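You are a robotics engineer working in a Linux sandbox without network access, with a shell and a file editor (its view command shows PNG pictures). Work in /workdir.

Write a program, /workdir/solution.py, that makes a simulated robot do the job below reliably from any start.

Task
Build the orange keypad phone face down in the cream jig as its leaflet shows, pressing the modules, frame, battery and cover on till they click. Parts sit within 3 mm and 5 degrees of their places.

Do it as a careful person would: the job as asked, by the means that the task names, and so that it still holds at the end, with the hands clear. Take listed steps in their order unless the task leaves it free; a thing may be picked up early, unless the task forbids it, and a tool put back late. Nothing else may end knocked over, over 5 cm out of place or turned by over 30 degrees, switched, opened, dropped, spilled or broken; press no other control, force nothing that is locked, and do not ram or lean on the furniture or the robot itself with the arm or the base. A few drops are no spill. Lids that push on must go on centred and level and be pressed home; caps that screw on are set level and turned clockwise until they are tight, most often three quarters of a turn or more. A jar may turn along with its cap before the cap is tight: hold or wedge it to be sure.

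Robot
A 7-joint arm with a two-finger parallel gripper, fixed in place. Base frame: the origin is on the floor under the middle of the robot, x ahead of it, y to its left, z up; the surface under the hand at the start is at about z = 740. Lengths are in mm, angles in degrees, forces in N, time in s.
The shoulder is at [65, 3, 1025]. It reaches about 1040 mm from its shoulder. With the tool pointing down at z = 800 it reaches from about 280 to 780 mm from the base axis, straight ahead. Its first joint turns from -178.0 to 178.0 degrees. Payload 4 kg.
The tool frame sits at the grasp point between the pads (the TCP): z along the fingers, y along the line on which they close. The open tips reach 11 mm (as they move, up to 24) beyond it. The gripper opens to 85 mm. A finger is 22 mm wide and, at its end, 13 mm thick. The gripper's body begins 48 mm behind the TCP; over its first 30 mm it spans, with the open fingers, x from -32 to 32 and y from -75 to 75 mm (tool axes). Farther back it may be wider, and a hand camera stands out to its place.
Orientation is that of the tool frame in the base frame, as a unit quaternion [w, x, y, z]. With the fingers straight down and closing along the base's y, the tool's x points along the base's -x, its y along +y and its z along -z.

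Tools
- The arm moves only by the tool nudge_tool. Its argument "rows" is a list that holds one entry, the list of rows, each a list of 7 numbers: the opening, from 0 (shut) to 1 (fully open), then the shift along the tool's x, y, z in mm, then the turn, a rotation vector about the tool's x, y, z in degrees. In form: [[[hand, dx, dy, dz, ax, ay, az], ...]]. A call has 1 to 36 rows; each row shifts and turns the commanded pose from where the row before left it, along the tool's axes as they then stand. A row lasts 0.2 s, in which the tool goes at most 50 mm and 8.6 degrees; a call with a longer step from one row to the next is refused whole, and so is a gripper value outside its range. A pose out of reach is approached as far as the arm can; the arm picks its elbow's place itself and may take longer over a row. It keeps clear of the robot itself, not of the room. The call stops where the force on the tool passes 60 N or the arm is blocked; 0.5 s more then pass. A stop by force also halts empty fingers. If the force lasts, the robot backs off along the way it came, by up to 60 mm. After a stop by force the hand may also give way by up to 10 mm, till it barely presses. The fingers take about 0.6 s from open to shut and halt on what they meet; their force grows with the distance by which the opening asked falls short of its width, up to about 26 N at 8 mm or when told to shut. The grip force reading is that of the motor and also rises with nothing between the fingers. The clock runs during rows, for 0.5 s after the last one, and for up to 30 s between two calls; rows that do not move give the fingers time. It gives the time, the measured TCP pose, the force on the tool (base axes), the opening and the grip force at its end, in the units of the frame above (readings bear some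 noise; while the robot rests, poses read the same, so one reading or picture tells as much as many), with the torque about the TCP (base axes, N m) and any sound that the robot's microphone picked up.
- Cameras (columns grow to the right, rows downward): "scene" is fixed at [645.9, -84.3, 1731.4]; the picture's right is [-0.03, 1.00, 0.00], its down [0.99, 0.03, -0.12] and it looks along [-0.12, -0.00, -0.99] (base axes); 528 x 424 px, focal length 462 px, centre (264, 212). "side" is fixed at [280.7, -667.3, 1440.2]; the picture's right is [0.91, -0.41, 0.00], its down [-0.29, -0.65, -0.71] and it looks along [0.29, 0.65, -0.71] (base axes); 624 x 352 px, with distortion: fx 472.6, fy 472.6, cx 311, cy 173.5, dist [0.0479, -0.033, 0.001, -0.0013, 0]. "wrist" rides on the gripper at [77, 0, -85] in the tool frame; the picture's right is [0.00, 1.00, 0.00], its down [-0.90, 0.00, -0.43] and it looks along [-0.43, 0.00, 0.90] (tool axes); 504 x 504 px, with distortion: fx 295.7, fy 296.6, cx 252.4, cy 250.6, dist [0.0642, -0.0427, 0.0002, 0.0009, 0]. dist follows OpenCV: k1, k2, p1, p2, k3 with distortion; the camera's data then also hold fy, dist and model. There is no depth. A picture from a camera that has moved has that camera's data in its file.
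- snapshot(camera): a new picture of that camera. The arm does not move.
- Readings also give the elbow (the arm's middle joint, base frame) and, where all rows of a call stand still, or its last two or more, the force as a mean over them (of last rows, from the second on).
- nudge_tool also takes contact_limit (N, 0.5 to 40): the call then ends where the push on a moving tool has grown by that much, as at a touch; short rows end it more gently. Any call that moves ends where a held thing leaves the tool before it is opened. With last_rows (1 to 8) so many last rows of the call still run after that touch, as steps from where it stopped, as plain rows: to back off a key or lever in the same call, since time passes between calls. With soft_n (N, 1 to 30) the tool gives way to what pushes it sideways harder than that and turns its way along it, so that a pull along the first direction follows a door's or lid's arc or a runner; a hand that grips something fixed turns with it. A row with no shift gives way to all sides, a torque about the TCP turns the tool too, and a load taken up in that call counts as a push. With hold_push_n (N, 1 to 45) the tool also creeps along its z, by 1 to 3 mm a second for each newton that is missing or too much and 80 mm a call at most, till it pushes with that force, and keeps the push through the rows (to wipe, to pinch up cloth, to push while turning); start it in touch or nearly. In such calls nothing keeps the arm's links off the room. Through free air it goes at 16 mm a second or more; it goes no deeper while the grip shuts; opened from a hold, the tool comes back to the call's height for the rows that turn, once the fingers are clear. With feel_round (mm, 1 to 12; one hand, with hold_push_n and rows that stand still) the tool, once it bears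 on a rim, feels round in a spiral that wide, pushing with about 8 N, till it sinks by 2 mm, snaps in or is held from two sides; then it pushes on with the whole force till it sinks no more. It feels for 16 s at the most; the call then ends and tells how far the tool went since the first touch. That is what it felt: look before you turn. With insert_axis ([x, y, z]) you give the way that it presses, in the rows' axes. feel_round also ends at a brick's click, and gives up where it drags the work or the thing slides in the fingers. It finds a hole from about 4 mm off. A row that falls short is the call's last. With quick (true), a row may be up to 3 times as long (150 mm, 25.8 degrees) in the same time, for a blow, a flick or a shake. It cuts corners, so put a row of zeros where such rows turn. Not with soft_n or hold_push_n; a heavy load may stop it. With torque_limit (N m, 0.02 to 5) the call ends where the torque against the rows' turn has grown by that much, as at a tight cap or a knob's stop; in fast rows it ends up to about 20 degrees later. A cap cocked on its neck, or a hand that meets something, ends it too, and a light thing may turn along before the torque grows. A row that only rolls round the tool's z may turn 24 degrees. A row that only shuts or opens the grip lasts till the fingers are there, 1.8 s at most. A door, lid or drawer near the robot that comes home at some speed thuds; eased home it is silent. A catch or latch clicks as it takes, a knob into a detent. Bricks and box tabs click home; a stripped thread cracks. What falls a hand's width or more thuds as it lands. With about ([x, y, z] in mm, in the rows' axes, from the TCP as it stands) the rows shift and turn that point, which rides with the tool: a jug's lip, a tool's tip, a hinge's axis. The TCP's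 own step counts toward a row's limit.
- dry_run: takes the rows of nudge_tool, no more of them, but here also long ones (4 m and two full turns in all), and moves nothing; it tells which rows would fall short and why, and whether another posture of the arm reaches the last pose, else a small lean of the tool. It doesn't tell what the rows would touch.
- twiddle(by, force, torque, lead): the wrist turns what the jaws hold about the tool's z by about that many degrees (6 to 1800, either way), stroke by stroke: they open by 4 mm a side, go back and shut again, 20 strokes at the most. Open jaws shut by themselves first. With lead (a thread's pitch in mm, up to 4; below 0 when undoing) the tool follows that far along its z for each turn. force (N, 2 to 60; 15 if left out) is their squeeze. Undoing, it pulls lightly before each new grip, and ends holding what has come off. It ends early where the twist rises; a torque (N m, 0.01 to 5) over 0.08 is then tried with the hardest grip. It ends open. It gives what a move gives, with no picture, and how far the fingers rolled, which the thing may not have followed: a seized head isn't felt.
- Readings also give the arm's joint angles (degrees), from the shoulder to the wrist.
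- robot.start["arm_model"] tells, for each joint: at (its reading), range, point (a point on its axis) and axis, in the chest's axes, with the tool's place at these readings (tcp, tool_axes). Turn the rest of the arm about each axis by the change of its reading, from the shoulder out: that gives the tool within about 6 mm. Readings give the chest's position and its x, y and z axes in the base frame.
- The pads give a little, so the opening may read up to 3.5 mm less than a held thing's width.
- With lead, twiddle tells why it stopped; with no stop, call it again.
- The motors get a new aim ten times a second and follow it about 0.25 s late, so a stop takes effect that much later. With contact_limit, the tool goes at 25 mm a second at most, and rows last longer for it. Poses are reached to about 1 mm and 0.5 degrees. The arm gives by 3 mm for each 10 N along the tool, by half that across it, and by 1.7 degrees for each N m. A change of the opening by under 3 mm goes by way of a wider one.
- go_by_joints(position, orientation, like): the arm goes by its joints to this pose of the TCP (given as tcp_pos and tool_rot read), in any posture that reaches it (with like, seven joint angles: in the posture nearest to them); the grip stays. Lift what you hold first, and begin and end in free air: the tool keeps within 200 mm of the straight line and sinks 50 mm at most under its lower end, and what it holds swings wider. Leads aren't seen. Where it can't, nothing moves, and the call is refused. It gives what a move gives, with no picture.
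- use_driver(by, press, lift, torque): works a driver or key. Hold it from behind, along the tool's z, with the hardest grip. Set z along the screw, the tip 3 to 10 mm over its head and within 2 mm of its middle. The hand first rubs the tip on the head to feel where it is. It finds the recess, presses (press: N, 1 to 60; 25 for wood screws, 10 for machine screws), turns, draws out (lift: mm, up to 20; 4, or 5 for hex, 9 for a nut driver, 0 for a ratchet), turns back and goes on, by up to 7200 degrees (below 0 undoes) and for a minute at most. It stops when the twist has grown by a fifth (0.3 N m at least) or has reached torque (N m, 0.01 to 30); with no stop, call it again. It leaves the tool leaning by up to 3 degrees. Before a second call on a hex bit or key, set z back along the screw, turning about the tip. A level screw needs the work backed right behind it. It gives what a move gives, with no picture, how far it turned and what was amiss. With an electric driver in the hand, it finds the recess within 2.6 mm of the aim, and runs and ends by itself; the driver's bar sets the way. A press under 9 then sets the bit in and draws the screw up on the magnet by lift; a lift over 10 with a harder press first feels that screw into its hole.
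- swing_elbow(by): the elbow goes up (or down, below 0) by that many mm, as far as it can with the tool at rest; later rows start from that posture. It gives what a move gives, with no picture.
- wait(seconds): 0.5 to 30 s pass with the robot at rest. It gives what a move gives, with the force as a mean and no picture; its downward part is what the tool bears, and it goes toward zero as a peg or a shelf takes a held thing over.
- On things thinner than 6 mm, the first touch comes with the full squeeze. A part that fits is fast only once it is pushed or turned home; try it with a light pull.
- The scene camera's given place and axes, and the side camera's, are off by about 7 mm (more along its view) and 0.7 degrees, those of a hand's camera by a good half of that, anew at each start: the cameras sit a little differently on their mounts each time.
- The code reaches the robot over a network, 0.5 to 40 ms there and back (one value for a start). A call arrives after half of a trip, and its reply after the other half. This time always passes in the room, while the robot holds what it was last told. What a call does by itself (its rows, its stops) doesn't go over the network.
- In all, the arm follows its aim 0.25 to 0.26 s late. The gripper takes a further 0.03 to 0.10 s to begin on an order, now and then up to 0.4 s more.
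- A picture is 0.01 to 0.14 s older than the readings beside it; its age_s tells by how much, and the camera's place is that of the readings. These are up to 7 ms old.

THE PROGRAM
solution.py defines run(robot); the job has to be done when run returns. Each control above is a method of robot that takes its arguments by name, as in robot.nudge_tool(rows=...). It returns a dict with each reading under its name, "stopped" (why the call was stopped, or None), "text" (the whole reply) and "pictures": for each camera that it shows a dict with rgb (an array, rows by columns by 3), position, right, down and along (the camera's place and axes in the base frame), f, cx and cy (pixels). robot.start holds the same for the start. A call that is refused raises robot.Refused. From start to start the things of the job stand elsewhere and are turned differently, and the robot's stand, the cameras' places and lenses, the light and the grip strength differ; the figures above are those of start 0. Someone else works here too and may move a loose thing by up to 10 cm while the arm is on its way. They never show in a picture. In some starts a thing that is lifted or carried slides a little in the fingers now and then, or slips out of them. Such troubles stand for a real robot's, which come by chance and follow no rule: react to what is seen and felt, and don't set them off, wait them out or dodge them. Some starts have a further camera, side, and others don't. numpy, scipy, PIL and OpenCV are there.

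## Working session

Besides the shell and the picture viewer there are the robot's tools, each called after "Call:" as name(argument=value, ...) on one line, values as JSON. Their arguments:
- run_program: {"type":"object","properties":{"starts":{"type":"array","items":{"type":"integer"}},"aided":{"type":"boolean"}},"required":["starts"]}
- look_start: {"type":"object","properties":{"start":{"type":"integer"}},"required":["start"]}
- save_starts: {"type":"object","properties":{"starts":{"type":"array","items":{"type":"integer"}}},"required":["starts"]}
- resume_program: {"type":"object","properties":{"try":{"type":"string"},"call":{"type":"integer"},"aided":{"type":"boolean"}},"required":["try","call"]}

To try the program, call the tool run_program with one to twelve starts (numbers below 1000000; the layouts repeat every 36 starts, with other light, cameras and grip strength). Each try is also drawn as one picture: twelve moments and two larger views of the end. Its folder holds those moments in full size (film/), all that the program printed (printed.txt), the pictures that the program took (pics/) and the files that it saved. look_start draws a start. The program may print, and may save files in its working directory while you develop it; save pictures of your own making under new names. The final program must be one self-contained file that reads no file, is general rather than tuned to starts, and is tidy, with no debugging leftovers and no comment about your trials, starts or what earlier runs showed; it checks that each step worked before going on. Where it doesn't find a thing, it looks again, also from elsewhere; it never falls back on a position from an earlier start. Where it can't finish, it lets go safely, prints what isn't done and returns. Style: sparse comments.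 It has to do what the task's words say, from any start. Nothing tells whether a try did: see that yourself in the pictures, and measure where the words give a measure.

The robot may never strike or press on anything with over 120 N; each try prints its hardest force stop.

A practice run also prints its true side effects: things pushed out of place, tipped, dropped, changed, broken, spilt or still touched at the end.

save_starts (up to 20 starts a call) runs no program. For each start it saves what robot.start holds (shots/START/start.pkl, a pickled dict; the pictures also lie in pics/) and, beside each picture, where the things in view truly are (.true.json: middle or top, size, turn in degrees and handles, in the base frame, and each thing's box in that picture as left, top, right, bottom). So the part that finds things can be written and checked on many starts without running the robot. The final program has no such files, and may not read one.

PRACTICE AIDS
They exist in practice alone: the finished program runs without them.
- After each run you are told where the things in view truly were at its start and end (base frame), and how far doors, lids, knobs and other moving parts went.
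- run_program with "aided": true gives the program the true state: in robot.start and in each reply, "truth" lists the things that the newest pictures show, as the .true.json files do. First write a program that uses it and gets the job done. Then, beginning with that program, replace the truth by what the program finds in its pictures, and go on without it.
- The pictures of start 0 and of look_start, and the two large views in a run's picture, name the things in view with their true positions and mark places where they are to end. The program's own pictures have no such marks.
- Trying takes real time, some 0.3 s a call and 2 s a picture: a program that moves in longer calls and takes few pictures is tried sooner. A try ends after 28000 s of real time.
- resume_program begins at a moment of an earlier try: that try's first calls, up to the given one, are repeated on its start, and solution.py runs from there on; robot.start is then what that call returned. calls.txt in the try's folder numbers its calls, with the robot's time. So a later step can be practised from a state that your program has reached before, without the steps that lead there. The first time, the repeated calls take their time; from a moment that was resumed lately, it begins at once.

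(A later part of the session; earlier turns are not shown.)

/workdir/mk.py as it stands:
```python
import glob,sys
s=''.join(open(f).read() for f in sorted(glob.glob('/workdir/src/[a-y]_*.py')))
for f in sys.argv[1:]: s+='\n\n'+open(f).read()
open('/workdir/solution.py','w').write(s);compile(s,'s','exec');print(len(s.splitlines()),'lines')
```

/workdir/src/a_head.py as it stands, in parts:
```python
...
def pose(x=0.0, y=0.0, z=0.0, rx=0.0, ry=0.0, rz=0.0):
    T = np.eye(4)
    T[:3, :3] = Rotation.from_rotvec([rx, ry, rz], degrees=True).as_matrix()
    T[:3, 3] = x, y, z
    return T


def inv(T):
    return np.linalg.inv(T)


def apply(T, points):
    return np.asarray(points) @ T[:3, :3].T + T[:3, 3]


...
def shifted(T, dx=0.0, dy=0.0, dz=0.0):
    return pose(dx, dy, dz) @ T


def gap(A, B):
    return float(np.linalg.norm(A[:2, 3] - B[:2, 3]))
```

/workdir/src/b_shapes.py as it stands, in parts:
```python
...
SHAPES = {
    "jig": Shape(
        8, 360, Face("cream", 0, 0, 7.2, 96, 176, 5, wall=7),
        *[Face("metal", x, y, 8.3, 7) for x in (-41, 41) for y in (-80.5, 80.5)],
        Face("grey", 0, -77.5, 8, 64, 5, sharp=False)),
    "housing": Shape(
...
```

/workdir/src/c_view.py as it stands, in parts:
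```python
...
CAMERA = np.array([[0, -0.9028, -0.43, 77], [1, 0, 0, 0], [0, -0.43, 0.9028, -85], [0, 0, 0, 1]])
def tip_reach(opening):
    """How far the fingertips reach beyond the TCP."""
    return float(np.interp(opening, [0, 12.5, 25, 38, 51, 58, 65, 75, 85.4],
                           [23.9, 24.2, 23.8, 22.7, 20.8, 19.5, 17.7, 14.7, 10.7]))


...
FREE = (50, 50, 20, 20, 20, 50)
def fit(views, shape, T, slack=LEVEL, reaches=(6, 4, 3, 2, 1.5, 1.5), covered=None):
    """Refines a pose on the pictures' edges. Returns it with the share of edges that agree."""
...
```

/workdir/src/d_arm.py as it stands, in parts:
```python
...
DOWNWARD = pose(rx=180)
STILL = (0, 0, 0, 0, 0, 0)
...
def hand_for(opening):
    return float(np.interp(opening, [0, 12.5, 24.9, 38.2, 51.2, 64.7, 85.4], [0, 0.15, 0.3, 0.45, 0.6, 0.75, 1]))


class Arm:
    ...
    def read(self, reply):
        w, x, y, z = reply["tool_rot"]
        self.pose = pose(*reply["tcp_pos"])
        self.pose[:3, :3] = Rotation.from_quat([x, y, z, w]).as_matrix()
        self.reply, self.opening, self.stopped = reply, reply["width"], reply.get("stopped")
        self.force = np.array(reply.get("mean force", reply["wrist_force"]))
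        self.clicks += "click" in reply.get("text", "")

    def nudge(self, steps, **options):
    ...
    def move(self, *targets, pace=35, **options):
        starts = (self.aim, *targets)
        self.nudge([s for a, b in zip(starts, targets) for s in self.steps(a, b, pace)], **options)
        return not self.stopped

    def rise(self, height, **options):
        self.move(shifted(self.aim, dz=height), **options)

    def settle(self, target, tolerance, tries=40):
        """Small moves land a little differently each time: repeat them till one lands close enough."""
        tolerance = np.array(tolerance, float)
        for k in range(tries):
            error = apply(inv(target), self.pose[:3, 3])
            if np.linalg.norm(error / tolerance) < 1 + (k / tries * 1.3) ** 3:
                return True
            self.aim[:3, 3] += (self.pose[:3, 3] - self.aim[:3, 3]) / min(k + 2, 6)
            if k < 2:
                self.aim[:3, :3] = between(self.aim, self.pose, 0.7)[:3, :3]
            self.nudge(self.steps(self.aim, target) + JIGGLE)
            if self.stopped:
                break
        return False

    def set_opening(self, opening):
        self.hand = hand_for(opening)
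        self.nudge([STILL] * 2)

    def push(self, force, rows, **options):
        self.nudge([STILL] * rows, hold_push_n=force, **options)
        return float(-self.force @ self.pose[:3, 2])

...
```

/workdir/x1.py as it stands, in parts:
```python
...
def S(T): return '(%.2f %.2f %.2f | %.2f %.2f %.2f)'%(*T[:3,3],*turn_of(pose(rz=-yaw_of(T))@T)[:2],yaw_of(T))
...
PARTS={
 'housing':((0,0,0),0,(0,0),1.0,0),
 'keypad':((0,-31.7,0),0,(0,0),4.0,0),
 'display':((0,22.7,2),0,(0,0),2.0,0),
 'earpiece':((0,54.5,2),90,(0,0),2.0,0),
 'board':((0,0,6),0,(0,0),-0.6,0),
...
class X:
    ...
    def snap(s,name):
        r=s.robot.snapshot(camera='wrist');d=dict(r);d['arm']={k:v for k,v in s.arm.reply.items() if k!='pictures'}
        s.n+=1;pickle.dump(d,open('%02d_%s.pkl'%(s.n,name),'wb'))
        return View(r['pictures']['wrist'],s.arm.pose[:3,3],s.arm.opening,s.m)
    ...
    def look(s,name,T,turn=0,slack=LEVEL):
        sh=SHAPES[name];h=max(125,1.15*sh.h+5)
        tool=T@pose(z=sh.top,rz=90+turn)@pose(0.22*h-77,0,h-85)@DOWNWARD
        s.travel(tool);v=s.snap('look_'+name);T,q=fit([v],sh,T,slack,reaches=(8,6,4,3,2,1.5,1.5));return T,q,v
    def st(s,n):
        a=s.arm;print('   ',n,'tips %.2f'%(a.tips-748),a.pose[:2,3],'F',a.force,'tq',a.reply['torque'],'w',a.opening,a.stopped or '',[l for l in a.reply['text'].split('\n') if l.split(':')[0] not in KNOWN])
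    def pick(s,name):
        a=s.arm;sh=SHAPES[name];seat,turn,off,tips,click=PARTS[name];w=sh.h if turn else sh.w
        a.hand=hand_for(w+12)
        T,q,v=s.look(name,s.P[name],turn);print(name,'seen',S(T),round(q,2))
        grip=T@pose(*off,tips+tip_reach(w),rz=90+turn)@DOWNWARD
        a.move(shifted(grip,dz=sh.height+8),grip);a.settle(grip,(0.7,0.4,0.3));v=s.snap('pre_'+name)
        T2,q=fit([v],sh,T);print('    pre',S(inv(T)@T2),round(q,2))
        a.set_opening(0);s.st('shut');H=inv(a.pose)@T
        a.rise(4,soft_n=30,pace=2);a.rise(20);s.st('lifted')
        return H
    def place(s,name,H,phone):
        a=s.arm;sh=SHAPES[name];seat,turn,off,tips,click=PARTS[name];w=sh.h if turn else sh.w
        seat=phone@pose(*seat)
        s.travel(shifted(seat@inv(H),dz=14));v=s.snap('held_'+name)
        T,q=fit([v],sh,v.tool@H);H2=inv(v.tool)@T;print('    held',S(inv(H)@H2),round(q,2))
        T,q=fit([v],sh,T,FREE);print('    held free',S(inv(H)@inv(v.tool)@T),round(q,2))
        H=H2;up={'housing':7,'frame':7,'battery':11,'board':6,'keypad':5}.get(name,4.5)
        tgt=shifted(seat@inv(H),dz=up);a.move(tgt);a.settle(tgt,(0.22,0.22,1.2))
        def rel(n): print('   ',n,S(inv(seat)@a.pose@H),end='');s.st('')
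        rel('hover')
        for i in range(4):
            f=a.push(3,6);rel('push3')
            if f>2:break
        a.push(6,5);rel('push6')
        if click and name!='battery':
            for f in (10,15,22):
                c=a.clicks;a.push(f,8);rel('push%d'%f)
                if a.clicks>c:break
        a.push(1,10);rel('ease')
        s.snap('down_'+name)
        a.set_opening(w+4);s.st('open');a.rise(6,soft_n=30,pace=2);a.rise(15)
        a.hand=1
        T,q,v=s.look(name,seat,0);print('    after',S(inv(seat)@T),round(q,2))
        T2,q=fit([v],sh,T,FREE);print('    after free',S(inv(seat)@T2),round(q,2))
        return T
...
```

View /workdir/v/o.png

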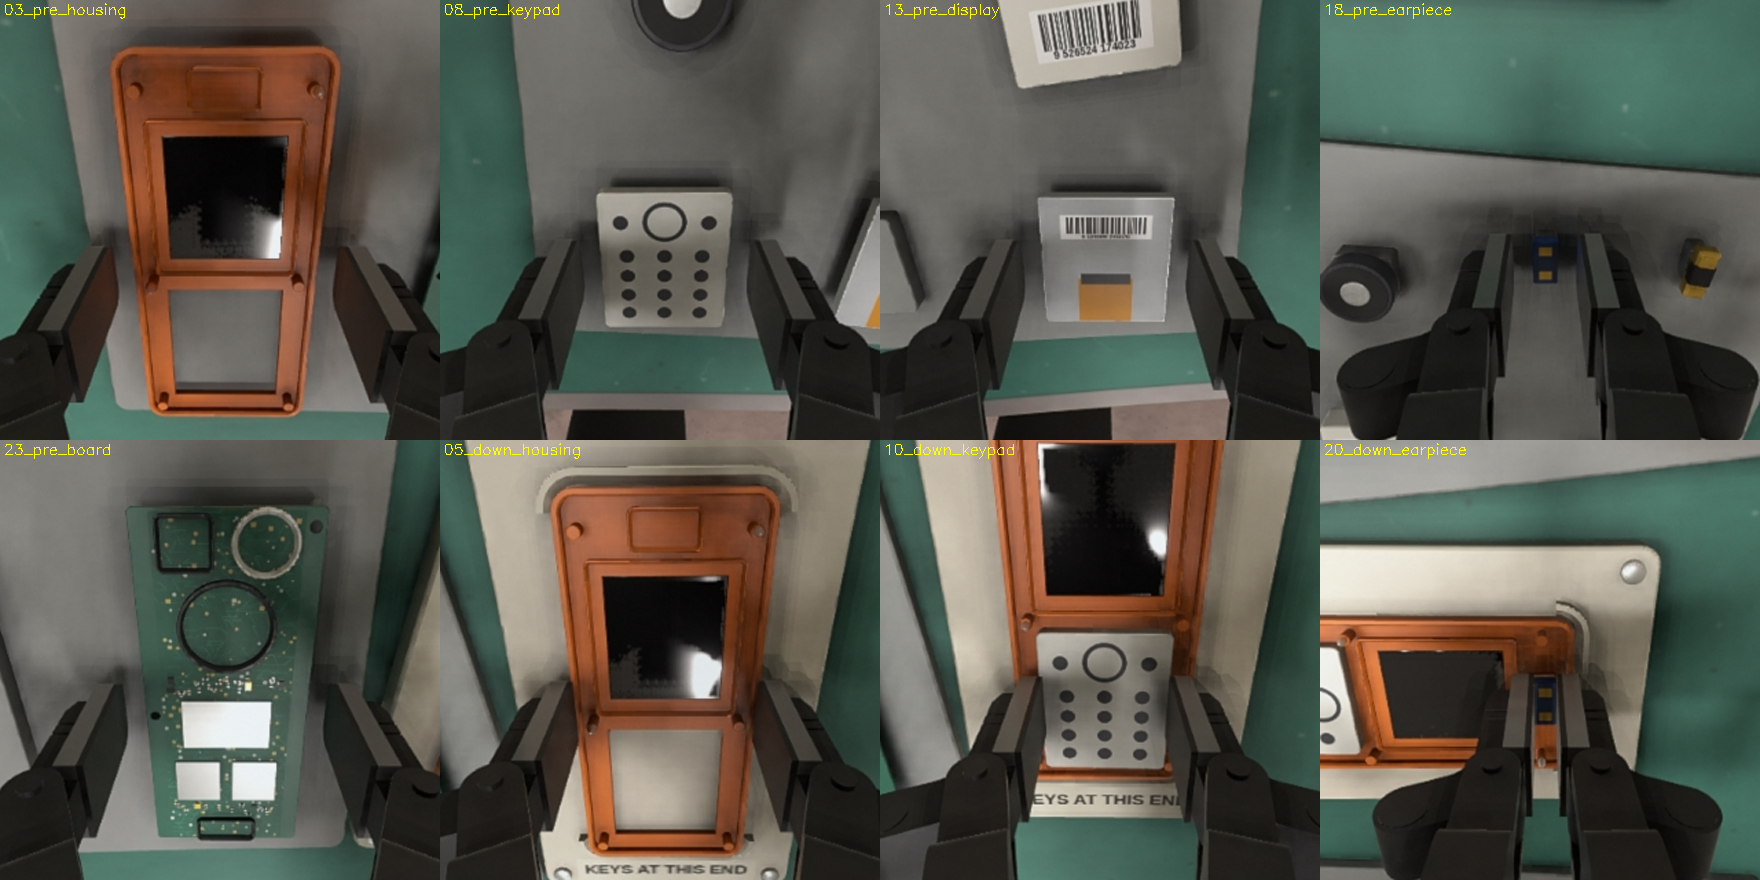

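```bash
cd /workdir; cat > x2.py <<'EOF'
def run(robot):
    x=X(robot);a=x.arm
    a.read(robot.go_by_joints(position=[520,70,900],orientation=[0,1,0,0],like=[5,35,0,80,0,65,-5]));a.aim=a.pose.copy();a.hand=1
    for name,tipss in [('display',(1,1.6,2.2,2.8)),('board',(-2.5,-1.5,-0.8,-0.2)),('cover',(0.5,1.5,2.5))]:
      for tips in tipss:
        sh=SHAPES[name];w=sh.w
        a.hand=hand_for(w+10)
        T,q,v=x.look(name,x.P[name]);x.P[name]=T
        grip=T@pose(0,0,tips+tip_reach(w),rz=90)@DOWNWARD
        a.move(shifted(grip,dz=sh.height+8),grip);ok=a.settle(grip,(1,0.6,0.3))
        print(name,tips,S(T),round(q,2),ok,apply(inv(grip),a.pose[:3,3]))
        o=''
        for d in (2,-1.5,-5,-9):
            a.hand=hand_for(w+d);a.nudge([STILL]*2,soft_n=30)
            o+='  [%.1f w%.1f g%.1f Fz%.1f %s]'%(d,a.opening,a.reply['grasp_force'],a.force[2],apply(inv(grip),a.pose[:3,3]))
            if a.opening<w-4: break
        print(o)
        a.rise(8,soft_n=30,pace=2);v=x.snap('h');T2,q=fit([v],sh,shifted(T,dz=a.pose[2,3]-grip[2,3]),FREE);print('    lifted w',a.opening,S(inv(T)@T2),round(q,2))
        if a.opening>w-4:
            for i in range(3):
                if a.push(2,10)>1.3:break
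        a.set_opening(w+10);a.rise(20)
EOF
python3 mk.py x1.py x2.py
```

```text
507 lines
```

Call:
run_program(starts=[1], aided=true)

```text
start 1: the program ran to its end; ended at 290 s after 192 calls; force stops 0; side effects: none; picture: runs/013_start1/film.png
truly, at the start (base frame, mm): front housing middle [535.0, 276.0, 757.0], turned -84.0 degrees; rubber keypad middle [484.0, -48.0, 755.0], turned -90.0 degrees; display module middle [480.0, -128.0, 754.0], turned -97.0 degrees; earpiece middle [620.0, -40.0, 754.0], turned -88.0 degrees; main board middle [544.0, 187.0, 754.0], turned -86.0 degrees; round loudspeaker middle [559.0, -52.0, 755.0], turned -93.0 degrees; camera block middle [647.0, -96.0, 756.0], turned -87.0 degrees; torch lamp middle [645.0, -148.0, 756.0], turned -93.0 degrees; buzzer motor middle [670.0, -42.0, 755.0], turned -98.0 degrees; middle frame middle [694.0, 292.0, 759.0], turned -84.0 degrees; block battery middle [565.0, -132.0, 757.0], turned -89.0 degrees; battery cover middle [703.0, 203.0, 754.0], turned -84.0 degrees; module board middle [577.0, -93.0, 746.0], turned -93.0 degrees; shell board middle [619.0, 240.0, 746.0], turned -84.0 degrees
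truly, at the end (base frame, mm): front housing middle [535.0, 277.0, 757.0], turned -84.0 degrees; rubber keypad middle [484.0, -48.0, 755.0], turned -90.0 degrees; display module middle [481.0, -122.0, 754.0], turned -97.0 degrees; earpiece middle [620.0, -40.0, 754.0], turned -88.0 degrees; main board middle [544.0, 183.0, 754.0], turned -86.0 degrees; round loudspeaker middle [559.0, -52.0, 755.0], turned -93.0 degrees; camera block middle [647.0, -96.0, 756.0], turned -87.0 degrees; torch lamp middle [645.0, -148.0, 756.0], turned -93.0 degrees; buzzer motor middle [670.0, -42.0, 755.0], turned -98.0 degrees; middle frame middle [694.0, 292.0, 759.0], turned -84.0 degrees; block battery middle [565.0, -132.0, 757.0], turned -89.0 degrees; battery cover middle [703.0, 202.0, 754.0], turned -84.0 degrees; shell board middle [619.0, 240.0, 746.0], turned -84.0 degrees; power bank sleeve middle [685.0, 445.0, 781.0], turned -87.0 degrees; keypad phone leaflet middle [928.0, 73.0, 873.0], turned -91.0 degrees; push button middle [505.0, 455.0, 757.0], turned -90.0 degrees
66 True [-0.84 -0.24  0.11]
  [2.0 w42.2 g0.0 Fz0.4 [-0.32 -0.1  -0.29]]  [-1.5 w38.8 g0.7 Fz0.9 [-0.21 -0.01 -0.79]]  [-5.0 w35.7 g0.0 Fz0.2 [-0.43 -0.19 -0.69]]
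    lifted w 35.7 (-1.48 4.52 14.38 | 0.24 8.48 -3.99) 0.32
board -2.5 (543.95 187.05 752.00 | 0.00 0.00 -86.07) 0.85 True [-0.13 -0.26  0.16]
  [2.0 w52.5 g0.0 Fz-0.3 [-0.13 -0.26  0.16]]  [-1.5 w50.9 g8.7 Fz0.1 [-0.13 -0.26  0.16]]  [-5.0 w50.9 g32.3 Fz0.3 [-0.03 -0.25  0.16]]  [-9.0 w50.9 g42.6 Fz0.1 [-0.03 -0.25  0.06]]
    lifted w 50.9 (-0.23 -0.35 8.33 | -0.23 -0.47 0.20) 0.77
board -1.5 (543.99 187.37 752.00 | 0.00 0.00 -85.77) 0.83 True [ 0.13 -0.22 -0.04]
  [2.0 w52.8 g0.0 Fz-0.1 [ 0.82 -0.07 -0.54]]  [-1.5 w50.4 g6.5 Fz0.2 [ 0.83 -0.17 -0.64]]  [-5.0 w50.4 g24.7 Fz0.2 [ 0.83 -0.17 -0.74]]  [-9.0 w50.7 g41.9 Fz0.3 [ 0.83 -0.17 -0.84]]
    lifted w 50.7 (-0.48 0.19 7.55 | -0.20 1.15 0.06) 0.77
board -0.8 (544.07 184.67 752.00 | 0.00 0.00 -85.63) 0.8 True [ 0.08  0.58 -0.04]
  [2.0 w52.8 g0.0 Fz-0.1 [ 0.19  0.49 -0.24]]  [-1.5 w50.8 g5.8 Fz-0.4 [ 0.19  0.49 -0.24]]  [-5.0 w50.8 g25.2 Fz0.1 [ 0.18  0.59 -0.24]]  [-9.0 w50.8 g41.7 Fz-0.2 [ 0.19  0.49 -0.34]]
    lifted w 50.8 (0.24 -0.52 7.82 | -0.05 -1.17 0.07) 0.77
board -0.2 (544.08 185.16 752.00 | 0.00 0.00 -85.52) 0.8 True [ 0.12 -0.03  0.16]
  [2.0 w52.4 g0.0 Fz-0.1 [ 0.12 -0.03  0.16]]  [-1.5 w50.3 g8.5 Fz0.2 [ 0.12 -0.03  0.16]]  [-5.0 w50.3 g23.2 Fz0.2 [ 0.12 -0.03 -0.04]]  [-9.0 w50.3 g41.1 Fz0.4 [ 0.12 -0.03 -0.04]]
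    lifted w 50.3 (-0.04 -0.03 7.65 | -0.17 0.22 -0.02) 0.77
cover 0.5 (703.48 202.60 751.40 | 0.00 0.00 -84.13) 0.94 True [-0.46 -0.15  0.17]
  [2.0 w58.1 g0.1 Fz-0.0 [-0.46 -0.15  0.17]]  [-1.5 w56.1 g6.9 Fz0.1 [-0.46 -0.15  0.07]]  [-5.0 w56.1 g25.8 Fz0.2 [-0.46 -0.15 -0.03]]  [-9.0 w56.1 g41.7 Fz-0.0 [-0.46 -0.15 -0.03]]
    lifted w 56.1 (0.08 -0.81 7.72 | -0.07 -1.04 0.03) 0.91
cover 1.5 (703.61 202.61 751.40 | 0.00 0.00 -84.18) 0.95 True [ 0.16  0.33 -0.13]
  [2.0 w57.9 g0.2 Fz0.1 [ 0.16  0.33 -0.13]]  [-1.5 w56.1 g6.2 Fz-0.1 [ 0.05  0.42 -0.23]]  [-5.0 w56.1 g24.5 Fz0.1 [ 0.15  0.43 -0.33]]  [-9.0 w56.1 g40.6 Fz0.1 [ 0.15  0.43 -0.43]]
    lifted w 56.1 (0.04 -0.40 7.81 | 0.00 -1.36 -0.04) 0.91
cover 2.5 (703.45 202.51 751.40 | 0.00 0.00 -84.18) 0.94 True [0.32 0.34 0.07]
  [2.0 w57.5 g0.2 Fz-0.0 [-0.5   0.46 -0.03]]  [-1.5 w55.5 g6.9 Fz0.0 [-0.57  0.15 -0.13]]  [-5.0 w55.5 g22.6 Fz0.0 [-0.57  0.15 -0.23]]  [-9.0 w55.5 g40.9 Fz-0.2 [-0.57  0.15 -0.33]]
    lifted w 55.5 (0.02 0.50 7.26 | 0.06 -1.41 0.22) 0.93
```

```bash
cd /workdir; head -20 runs/013_start1/printed.txt | cut -c1-240
```

```text
display 1 (480.21 -128.21 752.00 | 0.00 0.00 -96.64) 1.0 True [-0.25 -0.28  0.21]
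  [2.0 w42.5 g0.0 Fz0.2 [-0.15 -0.3   0.21]]  [-1.5 w40.0 g5.6 Fz0.3 [-0.25 -0.28  0.11]]  [-5.0 w40.0 g27.2 Fz0.0 [-0.25 -0.28  0.01]]  [-9.0 w40.0 g41.7 Fz0.2 [-0.25 -0.28  0.01]]
    lifted w 40.0 (-0.21 -0.61 7.56 | 0.01 0.75 0.28) 0.91
display 1.6 (479.85 -127.83 752.00 | 0.00 0.00 -96.36) 1.0 True [ 0.04 -0.04  0.11]
  [2.0 w42.2 g0.1 Fz-0.1 [ 0.14 -0.05  0.01]]  [-1.5 w40.1 g8.4 Fz0.1 [ 0.14 -0.05 -0.09]]  [-5.0 w40.1 g23.3 Fz-0.0 [ 0.14 -0.05 -0.19]]  [-9.0 w40.1 g41.9 Fz0.2 [ 0.14 -0.05 -0.19]]
    lifted w 40.1 (-0.04 -0.17 7.77 | -0.41 0.96 -0.09) 0.92
display 2.2 (479.97 -127.57 752.00 | 0.00 0.00 -96.44) 1.0 True [0.17 0.41 0.21]
  [2.0 w41.8 g0.0 Fz0.0 [0.17 0.41 0.21]]  [-1.5 w38.3 g0.0 Fz3.2 [ 0.15  1.12 -2.69]]  [-5.0 w35.3 g0.0 Fz0.1 [ 0.15  1.12 -2.69]]
    lifted w 35.3 (-3.43 -4.12 5.04 | 2.88 7.29 -2.80) 0.42
display 2.8 (480.71 -126.63 752.00 | 0.00 0.00 -96.35) 0.66 True [-0.84 -0.24  0.11]
  [2.0 w42.2 g0.0 Fz0.4 [-0.32 -0.1  -0.29]]  [-1.5 w38.8 g0.7 Fz0.9 [-0.21 -0.01 -0.79]]  [-5.0 w35.7 g0.0 Fz0.2 [-0.43 -0.19 -0.69]]
    lifted w 35.7 (-1.48 4.52 14.38 | 0.24 8.48 -3.99) 0.32
board -2.5 (543.95 187.05 752.00 | 0.00 0.00 -86.07) 0.85 True [-0.13 -0.26  0.16]
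  [2.0 w52.5 g0.0 Fz-0.3 [-0.13 -0.26  0.16]]  [-1.5 w50.9 g8.7 Fz0.1 [-0.13 -0.26  0.16]]  [-5.0 w50.9 g32.3 Fz0.3 [-0.03 -0.25  0.16]]  [-9.0 w50.9 g42.6 Fz0.1 [-0.03 -0.25  0.06]]
    lifted w 50.9 (-0.23 -0.35 8.33 | -0.23 -0.47 0.20) 0.77
board -1.5 (543.99 187.37 752.00 | 0.00 0.00 -85.77) 0.83 True [ 0.13 -0.22 -0.04]
  [2.0 w52.8 g0.0 Fz-0.1 [ 0.82 -0.07 -0.54]]  [-1.5 w50.4 g6.5 Fz0.2 [ 0.83 -0.17 -0.64]]  [-5.0 w50.4 g24.7 Fz0.2 [ 0.83 -0.17 -0.74]]  [-9.0 w50.7 g41.9 Fz0.3 [ 0.83 -0.17 -0.84]]
    lifted w 50.7 (-0.48 0.19 7.55 | -0.20 1.15 0.06) 0.77
board -0.8 (544.07 184.67 752.00 | 0.00 0.00 -85.63) 0.8 True [ 0.08  0.58 -0.04]
  [2.0 w52.8 g0.0 Fz-0.1 [ 0.19  0.49 -0.24]]  [-1.5 w50.8 g5.8 Fz-0.4 [ 0.19  0.49 -0.24]]  [-5.0 w50.8 g25.2 Fz0.1 [ 0.18  0.59 -0.24]]  [-9.0 w50.8 g41.7 Fz-0.2 [ 0.19  0.49 -0.34]]
```

```bash
cd /workdir; python3 - <<'EOF'
s=open('src/d_arm.py').read()
s=s.replace('''    def set_opening(self, opening):
        self.hand = hand_for(opening)
        self.nudge([STILL] * 2)
''','''    def set_opening(self, *openings):
        """Goes through the openings one by one, so that the pads meet and leave a part slowly."""
        self.hand = hand_for(openings[-1])
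        rows = [[hand_for(opening), *STILL] for opening in openings for _ in range(2)]
        self.read(self.robot.nudge_tool(rows=[rows], soft_n=30))
''')
s=s.replace('''            error = apply(inv(target), self.pose[:3, 3])
            if np.linalg.norm(error / tolerance) < 1 + (k / tries * 1.3) ** 3:
                return True
''','''            if near(k):
                self.nudge([STILL], soft_n=30)
                if near(k):
                    return True
''').replace('''        tolerance = np.array(tolerance, float)
        for k''','''        def near(k):
            return np.linalg.norm(apply(inv(target), self.pose[:3, 3]) / tolerance) < 1 + (1.2 * k / tries) ** 3

        for k''')
open('src/d_arm.py','w').write(s)
s=open('x1.py').read()
s=s.replace("a.set_opening(0);s.st('shut')","a.set_opening(w+2,w-1.5,w-5,w-9);s.st('shut')").replace("a.set_opening(w+4);","a.set_opening(w-2.5,w+1,w+4.5);")
s=s.replace("(0,0),2.0,0),\n 'earpiece':((0,54.5,2),90,(0,0),2.0,0)","(0,0),1.0,0),\n 'earpiece':((0,54.5,2),90,(0,0),1.5,0)").replace("-0.6,0)","-1.2,0)").replace("(0,-31.7,0)","(0,-31.6,0)")
s=s.replace("a.push(1,10);rel('ease')","a.push(1,10);a.rise(0.5,soft_n=30);rel('ease')")
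s=s.replace("a.pose[:2,3],'F',a.force,'tq',a.reply['torque'],","'F',a.force.round(1),")
open('x1.py','w').write(s)
EOF
cat > x2.py <<'EOF'
def run(robot):
    x=X(robot);a=x.arm
    a.read(robot.go_by_joints(position=[520,70,900],orientation=[0,1,0,0],like=[5,35,0,80,0,65,-5]));a.aim=a.pose.copy();a.hand=1
    jig,q,v=x.look('jig',x.P['jig']);print('jig',S(jig),q)
    phone=jig@pose(z=8)
    for name in PARTS:
        H=x.pick(name);T=x.place(name,H,phone)
        if name in('housing','board'): phone=T@inv(pose(*PARTS[name][0]));print('phone',phone.round(5).tolist())
    print('\n'*40)
EOF
python3 mk.py x1.py x2.py
```

```text
499 lines
```

Call:
run_program(starts=[1], aided=true)

```text
start 1: the program ran to its end; ended at 876 s after 643 calls; force stops 0; side effects: none; picture: runs/014_start1/film.png
truly, at the start (base frame, mm): front housing middle [535.0, 276.0, 757.0], turned -84.0 degrees; rubber keypad middle [484.0, -48.0, 755.0], turned -90.0 degrees; display module middle [480.0, -128.0, 754.0], turned -97.0 degrees; earpiece middle [620.0, -40.0, 754.0], turned -88.0 degrees; main board middle [544.0, 187.0, 754.0], turned -86.0 degrees; round loudspeaker middle [559.0, -52.0, 755.0], turned -93.0 degrees; camera block middle [647.0, -96.0, 756.0], turned -87.0 degrees; torch lamp middle [645.0, -148.0, 756.0], turned -93.0 degrees; buzzer motor middle [670.0, -42.0, 755.0], turned -98.0 degrees; middle frame middle [694.0, 292.0, 759.0], turned -84.0 degrees; block battery middle [565.0, -132.0, 757.0], turned -89.0 degrees; battery cover middle [703.0, 203.0, 754.0], turned -84.0 degrees; module board middle [577.0, -93.0, 746.0], turned -93.0 degrees; shell board middle [619.0, 240.0, 746.0], turned -84.0 degrees
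truly, at the end (base frame, mm): front housing middle [565.0, 85.0, 753.0], turned -90.0 degrees; rubber keypad middle [484.0, -52.0, 755.0], turned -90.0 degrees; display module middle [586.0, 85.0, 752.0], turned -90.0 degrees; earpiece middle [619.0, 85.0, 752.0], turned -90.0 degrees; main board middle [565.0, 84.0, 756.0], turned -89.0 degrees; round loudspeaker middle [591.0, 85.0, 759.0], turned -89.0 degrees; camera block middle [615.0, 96.0, 760.0], turned -87.0 degrees; torch lamp middle [615.0, 75.0, 761.0], turned -86.0 degrees; buzzer motor middle [512.0, 84.0, 759.0], turned -89.0 degrees; middle frame middle [565.0, 85.0, 760.0], turned -89.0 degrees; block battery middle [547.0, 85.0, 763.0], turned -90.0 degrees; battery cover middle [565.0, 85.0, 767.0], turned -90.0 degrees; module board middle [577.0, -93.0, 746.0], turned -93.0 degrees; shell board middle [619.0, 240.0, 746.0], turned -84.0 degrees; push button middle [505.0, 455.0, 757.0], turned -90.0 degrees; keypad phone leaflet middle [928.0, 73.0, 873.0], turned -91.0 degrees
1 0.01 0.41)     tips 10.97 F [-6.5 -1.2 21.3] w 56.2  []
    ease (0.23 -0.49 -0.10 | 0.23 0.01 0.30)     tips 11.17 F [-0.5  0.2  0.5] w 56.2  []
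    open tips 11.94 F [ 0.   0.2 -0. ] w 60.1  []
    after (0.21 -0.40 0.00 | 0.00 0.00 0.27) 0.87
    after free (0.24 -0.18 -0.52 | 1.00 -0.22 0.31) 0.86
battery seen (565.11 -132.15 752.00 | 0.00 0.00 -88.58) 0.95
    pre (-0.01 -0.26 0.00 | 0.00 0.00 0.04) 0.96
    shut tips 10.21 F [ 0.1 -0.2  0.2] w 40.1  []
    lifted tips 33.91 F [-0.3 -0.1  0.2] w 40.1  []
    held (0.29 -0.21 0.00 | 0.00 0.00 0.23) 0.89
    held free (0.32 0.15 0.39 | 0.80 0.04 0.18) 0.91
    hover (0.04 -0.16 10.40 | -0.00 0.00 -0.09)     tips 24.91 F [ 1.2  0.6 -1.2] w 40.1  []
    push3 (0.03 -0.88 7.20 | -0.23 0.00 -0.09)     tips 21.71 F [-2.1 -0.2  1.2] w 40.1  []
    push3 (0.03 -0.88 6.80 | -0.23 0.00 -0.09)     tips 21.31 F [-2.9 -0.6  2. ] w 40.1  []
    push6 (-0.07 -0.78 3.00 | -0.23 0.00 -0.09)     tips 17.51 F [-3.2 -0.8  3.1] w 40.1  []
    ease (-0.27 -0.83 3.30 | -0.35 0.00 -0.09)     tips 17.81 F [-2.4  0.4 -1. ] w 40.1  []
    open tips 18.77 F [-1.   0.  -0.2] w 44.6  []
    after (0.42 -1.16 0.00 | 0.00 0.00 0.06) 0.54
    after free (0.02 -0.57 3.07 | 1.12 -0.08 -0.03) 0.86
cover seen (703.31 202.53 751.40 | 0.00 0.00 -84.21) 0.93
    pre (-0.08 0.12 0.00 | 0.00 0.00 0.05) 0.86
    shut tips 5.49 F [-0.2  0.1  1.2] w 55.8  []
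    lifted tips 29.79 F [-0.6  0.4 -0.2] w 55.8  []
    held (-0.27 0.13 0.00 | -0.00 -0.00 0.10) 0.89
    held free (-0.25 -0.02 -0.32 | -0.12 -0.38 0.10) 0.9
    hover (0.07 -0.47 4.80 | -0.35 -0.00 0.03)     tips 23.89 F [ 0.5  0.4 -0.3] w 55.8  []
    push3 (-0.08 0.02 0.30 | -0.12 -0.12 0.03)     tips 19.39 F [-0.   0.   1.2] w 55.8  ['heard: snap']
    push3 (-0.18 0.02 0.30 | -0.12 -0.12 0.03)     tips 19.39 F [-0.  -0.3  2.8] w 55.8  []
    push6 (-0.22 0.07 0.30 | -0.01 -0.01 0.03)     tips 19.39 F [-0.2  0.   5.3] w 55.8  []
    push10 (-0.22 0.17 0.20 | -0.01 -0.01 0.03)     tips 19.29 F [-1.3 -0.1  9.4] w 55.8  []
    push15 (-0.22 0.57 0.10 | -0.01 -0.01 0.03)     tips 19.19 F [-2.5 -0.5 14.4] w 55.8  []
    push22 (-0.12 0.67 0.10 | -0.01 -0.01 0.03)     tips 19.19 F [-5.1 -1.  21.4] w 55.8  []
    ease (0.02 -0.08 0.40 | -0.12 -0.12 0.03)     tips 19.49 F [-0.5 -0.3  2.7] w 55.8  []
    open tips 19.69 F [0.2 0.3 0.6] w 60.3  []
    after (0.30 -0.29 0.00 | 0.00 0.00 -0.02) 0.95
    after free (0.29 -0.28 0.15 | 0.02 -1.68 -0.03) 0.97
```

```bash
cd /workdir; grep -vE "lifted|^$|pre \(" runs/014_start1/printed.txt | sed 's/  */ /g; s/ \[\]//' | cut -c1-170
```

```text
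jig (564.97 84.80 740.00 | 0.00 0.00 -89.97) 0.8842105263157894
housing seen (535.13 276.57 752.00 | 0.00 0.00 -84.35) 0.81
 shut tips 5.33 F [0. 0.1 0.2] w 56.0
 held (0.41 0.08 -0.00 | -0.00 0.00 -0.13) 0.7
 held free (0.41 -0.01 -0.03 | 0.19 -0.03 -0.13) 0.76
 hover (-0.14 0.17 7.10 | -0.22 0.01 0.10) tips 8.43 F [ 0.8 -0.8 0.1] w 56.0
 push3 (0.36 0.27 0.10 | -0.22 0.01 0.10) tips 1.43 F [-0.1 -0.1 -0.1] w 56.0
 push3 (0.16 0.36 -0.20 | 0.01 0.01 0.10) tips 1.13 F [-1. -0.2 2.9] w 56.0
 push6 (0.16 0.46 -0.30 | 0.01 0.01 -0.02) tips 1.03 F [-1.8 -0.4 5.4] w 56.0
 ease (0.16 0.37 -0.10 | -0.22 0.01 0.10) tips 1.23 F [-0.1 0.3 1.3] w 56.0
 open tips 2.27 F [ 0. -0.2 -0.1] w 60.6
 after (0.05 0.27 0.00 | 0.00 0.00 0.07) 1.0
 after free (0.06 0.31 1.07 | -1.80 0.09 0.07) 0.91
phone [[0.00166, 1.0, 0.0, 565.24098], [-1.0, 0.00166, 0.0, 84.74884], [0.0, 0.0, 1.0, 748.0], [0.0, 0.0, 0.0, 1.0]]
keypad seen (484.24 -48.45 752.00 | 0.00 0.00 -89.63) 0.96
 shut tips 7.96 F [-0.3 -1. 1.5] w 31.6
 held (-1.20 1.39 -0.00 | -0.00 -0.00 1.87) 0.14
 held free (-0.59 1.08 -0.42 | -7.99 -8.15 6.46) 0.15
 hover (0.19 0.01 5.10 | 0.01 0.00 -0.15) tips 9.03 F [-0.4 0. 0. ] w 31.2
 push3 (0.04 0.51 0.09 | 0.01 -0.11 -0.15) tips 4.03 F [-0.3 0.1 1.4] w 31.2
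 push3 (0.04 0.51 0.19 | 0.01 -0.11 -0.15) tips 4.13 F [-0.5 -0.1 2.9] w 31.2
 push6 (-0.00 0.50 -0.21 | 0.01 -0.22 -0.15) tips 3.73 F [-1.2 -0.5 5.3] w 31.2
 ease (0.04 0.40 0.59 | 0.01 -0.11 -0.04) tips 4.53 F [-0.2 0.6 0.6] w 31.2
 open tips 5.86 F [-0.2 0.2 -0.1] w 43.9
 after (2.44 -1.90 0.00 | 0.00 0.00 0.11) 0.15
 after free (3.37 -1.34 6.87 | 5.54 1.02 -0.13) 0.21
display seen (480.18 -128.17 752.00 | 0.00 0.00 -96.70) 1.0
 shut tips 5.31 F [0. 0.1 0.1] w 40.1
 held (0.45 0.02 -0.00 | 0.00 0.00 -0.02) 0.92
 held free (0.46 0.23 0.28 | 0.34 -0.17 0.01) 0.92
 hover (0.09 -0.08 3.90 | -0.00 0.01 -0.05) tips 7.21 F [ 0.6 -0.6 0.1] w 40.1
 push3 (0.19 0.46 1.10 | 0.11 0.01 -0.05) tips 4.41 F [-0.4 -0.2 2. ] w 40.1
 push3 (0.19 0.42 1.10 | -0.00 0.01 -0.05) tips 4.41 F [-0.9 -0. 3.3] w 40.1
 push6 (0.19 0.42 0.90 | -0.00 0.01 -0.05) tips 4.21 F [-1.6 -0.6 5.4] w 40.1
 ease (0.19 0.42 1.20 | -0.00 0.01 -0.05) tips 4.51 F [-0.5 0.2 0.8] w 40.1
 open tips 5.04 F [-0. -0.3 0.3] w 44.4
 after (-0.06 -0.84 0.00 | 0.00 0.00 -0.05) 0.95
 after free (-0.10 -0.70 0.45 | 1.17 1.35 -0.07) 1.0
earpiece seen (619.66 -39.65 752.00 | 0.00 0.00 -87.17) 1.0
 shut tips 5.60 F [-0.1 0.2 0.1] w 8.2
 held (-0.09 0.28 0.00 | -0.00 0.00 -0.51) 1.0
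 held free (2.01 0.32 -3.05 | 0.70 -1.31 -0.46) 1.0
 hover (-0.12 -0.13 3.80 | -0.08 0.24 -0.04) tips 7.40 F [-0.8 -1.3 0.4] w 8.2
 push3 (0.15 0.07 2.50 | -0.08 0.08 -0.04) tips 6.10 F [-0.5 -0.3 2.7] w 8.2
 push6 (0.05 0.27 2.50 | -0.08 0.08 -0.04) tips 6.10 F [-1. -1.1 5.4] w 8.2
 ease (-0.02 0.27 2.60 | -0.08 0.24 -0.04) tips 6.20 F [-1. -0.5 0.3] w 8.2
 open tips 6.12 F [0.1 0. 0.2] w 13.0
 after (-0.00 -0.86 0.00 | 0.00 0.00 -1.09) 0.85
 after free (0.66 -1.21 -2.99 | 4.85 -10.63 0.29) 0.9
board seen (543.97 186.79 752.00 | 0.00 0.00 -86.03) 0.86
 shut tips 2.71 F [-0. -0.2 0. ] w 50.4
 held (0.22 0.01 -0.00 | 0.00 -0.00 -0.11) 0.77
 held free (0.18 -0.11 -0.24 | -0.05 -0.81 -0.04) 0.83
 hover (0.04 0.09 5.70 | 0.12 -0.34 -0.02) tips 10.41 F [-0.7 -0.3 0.1] w 50.4
 push3 (-0.20 0.25 0.90 | 0.00 -0.22 -0.02) tips 5.61 F [-0.3 -0.1 1.5] w 50.4
 push3 (-0.16 0.35 0.90 | 0.00 -0.34 -0.02) tips 5.61 F [-0.4 -0.2 2.7] w 50.4
 push6 (-0.30 0.55 0.80 | 0.00 -0.22 -0.02) tips 5.51 F [-1.2 -0.2 5.6] w 50.4
 ease (-0.06 -0.05 1.00 | 0.00 -0.34 -0.02) tips 5.71 F [-0.4 0.7 0.6] w 50.4
 open tips 6.43 F [ 0.2 0. -0.1] w 54.9
 after (-0.19 -0.38 0.00 | 0.00 0.00 0.04) 0.88
 after free (-0.22 -0.41 0.31 | 0.23 -1.33 0.07) 0.85
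phone [[0.00234, 1.0, 0.0, 564.86133], [-1.0, 0.00234, 0.0, 84.94112], [0.0, 0.0, 1.0, 748.0], [0.0, 0.0, 0.0, 1.0]]
speaker seen (558.70 -51.69 752.00 | 0.00 0.00 -93.00) 0.78
 shut tips 6.36 F [-0. 0.1 0.2] w 23.9
 held (-0.05 0.02 -0.00 | -0.00 0.00 -0.00) 0.91
 held free (0.38 -0.27 -0.33 | -0.24 -3.65 0.62) 0.9
 hover (-0.14 -0.33 5.40 | -0.00 -0.23 -0.16) tips 14.97 F [ 0.8 -0.1 -0.9] w 23.9
 push3 (-0.14 0.07 0.80 | -0.00 -0.23 -0.16) tips 10.37 F [-0.2 0.3 0.9] w 23.9 ['heard: snap']
 push3 (-0.24 0.17 0.80 | -0.00 -0.23 -0.16) tips 10.37 F [-0.4 -0.2 3.2] w 23.9
 push6 (-0.14 0.12 0.70 | 0.11 -0.23 -0.16) tips 10.27 F [-0. -0. 5.1] w 23.9
 push10 (-0.19 0.27 0.70 | 0.23 -0.12 -0.16) tips 10.27 F [-1.6 -0. 9.7] w 23.9
 push15 (-0.19 0.37 0.60 | 0.23 -0.12 -0.16) tips 10.17 F [-3. -0.6 14.7] w 23.9
 push22 (-0.29 0.77 0.30 | 0.23 -0.12 -0.16) tips 9.87 F [-5.1 -1. 21. ] w 23.9
 ease (0.16 -0.28 0.80 | 0.11 -0.23 -0.16) tips 10.37 F [-0.7 0.2 0.4] w 23.9
 open tips 10.45 F [-0.1 -0.2 -0.1] w 29.1
 after (0.55 0.05 0.00 | 0.00 0.00 0.00) 0.85
 after free (0.65 1.81 2.54 | 11.52 -0.99 0.20) 0.83
camera seen (646.97 -96.17 752.00 | 0.00 0.00 -87.22) 0.83
 shut tips 6.31 F [ 0. 0.1 -0.1] w 12.0
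 held (0.05 -0.28 0.00 | -0.00 0.00 -1.95) 0.85
 held free (0.44 -2.51 -2.99 | -2.11 -2.80 -0.44) 0.9
 hover (0.17 0.01 4.00 | 0.12 0.00 0.01) tips 13.51 F [ 0.1 -0.2 0.5] w 12.0
 push3 (-0.03 0.31 0.60 | 0.12 0.00 0.01) tips 10.11 F [-0.3 -0.2 1.7] w 12.0 ['heard: snap']
 push3 (-0.13 0.41 0.60 | 0.12 0.00 0.01) tips 10.11 F [-0.6 -0.3 3.1] w 12.0
 push6 (-0.23 0.61 0.50 | 0.12 0.00 0.01) tips 10.01 F [-1.7 -0.3 5.7] w 12.0
 push10 (-0.17 0.65 0.31 | -0.23 -0.12 0.12) tips 9.81 F [-2.8 -0.5 9.2] w 12.0
 push15 (-0.17 0.76 0.20 | 0.00 -0.11 0.12) tips 9.71 F [-3.8 -0.6 14.5] w 12.0
 push22 (-0.27 0.96 0.10 | 0.00 -0.11 0.12) tips 9.61 F [-6.3 -1.2 21.3] w 12.0
 ease (-0.22 0.15 0.71 | -0.23 -0.00 0.01) tips 10.21 F [ 0.3 -0.3 0.4] w 12.0
 open tips 10.25 F [-0. -0. -0.] w 17.3
 after (0.06 0.54 0.00 | 0.00 0.00 -1.44) 0.83
 after free (1.10 1.67 9.86 | -1.77 -8.19 -1.10) 0.77
lamp seen (645.00 -147.85 752.00 | 0.00 0.00 -93.00) 0.54
 shut tips 7.75 F [-0.1 -0. -0.1] w 13.9
 held (0.09 -0.11 -0.00 | -0.00 -0.00 -0.00) 0.96
 held free (0.70 -0.04 -0.88 | 0.88 -0.70 -0.00) 0.96
 hover (0.34 0.17 4.49 | 0.00 -0.31 -0.05) tips 15.45 F [-0.8 0.3 -0.1] w 13.9
 push3 (0.14 0.57 3.69 | 0.00 -0.31 -0.05) tips 14.65 F [-0.7 -0.2 2.9] w 13.9
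 push6 (0.24 1.27 3.29 | 0.00 -0.31 0.03) tips 14.25 F [-1.3 -0.3 5.6] w 13.9
 push10 (0.27 1.36 3.19 | 0.00 -0.15 0.03) tips 14.15 F [-1.4 -0.2 9.6] w 13.9
 push15 (0.23 1.70 3.00 | 0.08 -0.07 0.03) tips 13.95 F [-3. -0.6 14.4] w 13.9
 push22 (0.19 1.68 3.00 | -0.16 0.01 0.19) tips 13.95 F [-5.1 -1.2 21.3] w 13.9
 ease (0.64 0.26 3.79 | 0.00 -0.31 0.03) tips 14.75 F [0.3 0.2 2.1] w 13.9
 open tips 14.80 F [-0.1 -0.2 0.4] w 18.8
 after (0.01 -0.03 0.00 | 0.00 0.00 0.00) 0.75
 after free (0.07 -0.43 -3.15 | 1.39 0.08 0.07) 0.89
buzzer seen (669.78 -41.93 752.00 | 0.00 0.00 -99.89) 0.89
 shut tips 6.17 F [-0.3 -0.1 0.2] w 17.9
 held (0.05 0.02 -0.00 | -0.00 -0.00 1.83) 0.85
 held free (-0.01 0.19 1.17 | -11.90 0.76 1.96) 0.98
 hover (-0.19 0.00 4.10 | 0.09 -0.00 -0.04) tips 13.47 F [-0.9 0.4 -1.1] w 17.9
 push3 (-0.09 0.40 0.60 | 0.09 -0.00 -0.04) tips 9.97 F [-0.4 -0.1 2. ] w 17.9 ['heard: snap']
 push6 (-0.19 0.76 0.60 | 0.20 -0.00 -0.04) tips 9.97 F [-1.3 -0.2 5.8] w 17.9
 push10 (-0.29 1.01 0.40 | 0.32 -0.01 -0.04) tips 9.77 F [-1.4 0. 9.2] w 17.9
 push15 (-0.29 1.21 0.40 | 0.32 -0.01 -0.04) tips 9.77 F [-2.8 -0.4 14.6] w 17.9
 push22 (-0.34 1.21 0.20 | 0.32 0.11 -0.04) tips 9.57 F [-5. -0.8 21.2] w 17.9
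 ease (0.21 0.10 0.50 | 0.09 -0.00 -0.04) tips 9.87 F [ 0.1 0.1 -0.3] w 17.9
 open tips 10.45 F [ 0. -0.2 0.1] w 23.4
 after (-0.21 -0.51 0.00 | 0.00 0.00 0.92) 0.65
 after free (0.38 -1.12 -5.54 | 13.78 -8.21 3.04) 0.72
frame seen (693.53 292.31 752.00 | 0.00 0.00 -84.15) 0.8
 shut tips 10.27 F [-0.3 -0. 0.1] w 56.2
 held (0.04 -0.55 0.00 | 0.00 -0.00 0.20) 0.85
 held free (0.00 -0.44 -0.34 | 0.64 0.31 0.19) 0.82
 hover (-0.12 -0.14 6.70 | 0.12 0.12 0.30) tips 17.97 F [ 0.2 0.2 -0.3] w 56.2
 push3 (0.33 -0.69 -0.00 | 0.00 0.01 0.30) tips 11.27 F [ 0. -0.1 0.2] w 56.2 ['heard: snap']
 push3 (0.33 -0.59 -0.10 | 0.00 0.01 0.30) tips 11.17 F [-0.6 -0.1 2.9] w 56.2
 push6 (0.23 -0.59 -0.10 | 0.00 0.01 0.30) tips 11.17 F [-1.3 -0.3 5.4] w 56.2
 push10 (0.23 -0.49 -0.20 | 0.00 0.01 0.30) tips 11.07 F [-2.6 -0.7 9.4] w 56.2
 push15 (0.23 -0.49 -0.20 | 0.00 0.01 0.41) tips 11.07 F [-4.4 -0.6 14.6] w 56.2
 push22 (0.23 -0.44 -0.30 | 0.11 0.01 0.41) tips 10.97 F [-6.5 -1.2 21.3] w 56.2
 ease (0.23 -0.49 -0.10 | 0.23 0.01 0.30) tips 11.17 F [-0.5 0.2 0.5] w 56.2
 open tips 11.94 F [ 0. 0.2 -0. ] w 60.1
 after (0.21 -0.40 0.00 | 0.00 0.00 0.27) 0.87
 after free (0.24 -0.18 -0.52 | 1.00 -0.22 0.31) 0.86
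battery seen (565.11 -132.15 752.00 | 0.00 0.00 -88.58) 0.95
 shut tips 10.21 F [ 0.1 -0.2 0.2] w 40.1
 held (0.29 -0.21 0.00 | 0.00 0.00 0.23) 0.89
 held free (0.32 0.15 0.39 | 0.80 0.04 0.18) 0.91
 hover (0.04 -0.16 10.40 | -0.00 0.00 -0.09) tips 24.91 F [ 1.2 0.6 -1.2] w 40.1
 push3 (0.03 -0.88 7.20 | -0.23 0.00 -0.09) tips 21.71 F [-2.1 -0.2 1.2] w 40.1
 push3 (0.03 -0.88 6.80 | -0.23 0.00 -0.09) tips 21.31 F [-2.9 -0.6 2. ] w 40.1
 push6 (-0.07 -0.78 3.00 | -0.23 0.00 -0.09) tips 17.51 F [-3.2 -0.8 3.1] w 40.1
 ease (-0.27 -0.83 3.30 | -0.35 0.00 -0.09) tips 17.81 F [-2.4 0.4 -1. ] w 40.1
 open tips 18.77 F [-1. 0. -0.2] w 44.6
 after (0.42 -1.16 0.00 | 0.00 0.00 0.06) 0.54
 after free (0.02 -0.57 3.07 | 1.12 -0.08 -0.03) 0.86
cover seen (703.31 202.53 751.40 | 0.00 0.00 -84.21) 0.93
 shut tips 5.49 F [-0.2 0.1 1.2] w 55.8
 held (-0.27 0.13 0.00 | -0.00 -0.00 0.10) 0.89
 held free (-0.25 -0.02 -0.32 | -0.12 -0.38 0.10) 0.9
 hover (0.07 -0.47 4.80 | -0.35 -0.00 0.03) tips 23.89 F [ 0.5 0.4 -0.3] w 55.8
 push3 (-0.08 0.02 0.30 | -0.12 -0.12 0.03) tips 19.39 F [-0. 0. 1.2] w 55.8 ['heard: snap']
 push3 (-0.18 0.02 0.30 | -0.12 -0.12 0.03) tips 19.39 F [-0. -0.3 2.8] w 55.8
 push6 (-0.22 0.07 0.30 | -0.01 -0.01 0.03) tips 19.39 F [-0.2 0. 5.3] w 55.8
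 push10 (-0.22 0.17 0.20 | -0.01 -0.01 0.03) tips 19.29 F [-1.3 -0.1 9.4] w 55.8
 push15 (-0.22 0.57 0.10 | -0.01 -0.01 0.03) tips 19.19 F [-2.5 -0.5 14.4] w 55.8
 push22 (-0.12 0.67 0.10 | -0.01 -0.01 0.03) tips 19.19 F [-5.1 -1. 21.4] w 55.8
 ease (0.02 -0.08 0.40 | -0.12 -0.12 0.03) tips 19.49 F [-0.5 -0.3 2.7] w 55.8
 open tips 19.69 F [0.2 0.3 0.6] w 60.3
 after (0.30 -0.29 0.00 | 0.00 0.00 -0.02) 0.95
 after free (0.29 -0.28 0.15 | 0.02 -1.68 -0.03) 0.97
```

```bash
cd /workdir; cat > x2.py <<'EOF'
def run(robot):
    x=X(robot);a=x.arm
    def cam(cx,cy,h,pitch=0,yaw=0):
        R=pose(rz=yaw)@pose(ry=-pitch)@DOWNWARD
        return pose(cx,cy,740+h)@R@pose(*-CAMERA[:3,3])
    try: a.read(robot.go_by_joints(position=[450,40,990],orientation=[0,1,0,0],like=[5,15,0,85,0,80,-5]))
    except robot.Refused as e: print('REFUSED',e);return
    a.aim=a.pose.copy();a.hand=1;print(a.reply['joint angles'],a.reply['clock'],a.stopped)
    tr={}
    for i,(cx,cy,p) in enumerate([(520,40,5),(520,310,5),(680,310,12),(680,40,12),(680,-230,12),(520,-230,5)]):
        a.move(cam(cx,cy,330,p));v=x.snap('sv')
        if a.stopped or gap(a.pose,a.aim)>4: print(i,a.stopped,gap(a.pose,a.aim))
        for t in pickle.load(open('%02d_sv.pkl'%x.n,'rb'))['truth']: tr[t['name']]=t
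    k=tr['rubber keypad'];T=pose(*k['centre'][:2],0,0,0,0)
    for yaw,h,ahead in [(0,220,60),(0,140,10),(90,140,45),(-90,140,45)]:
        p=apply(T@pose(rz=yaw),[ahead,0,0]);a.move(cam(p[0],p[1],h,0,yaw));x.snap('cal')
        if a.stopped or gap(a.pose,a.aim)>4: print(yaw,a.stopped,gap(a.pose,a.aim))
    print(a.reply['joint angles'])
    pickle.dump(tr,open('truth.pkl','wb'))
EOF
python3 mk.py x1.py x2.py
```

```text
509 lines
```

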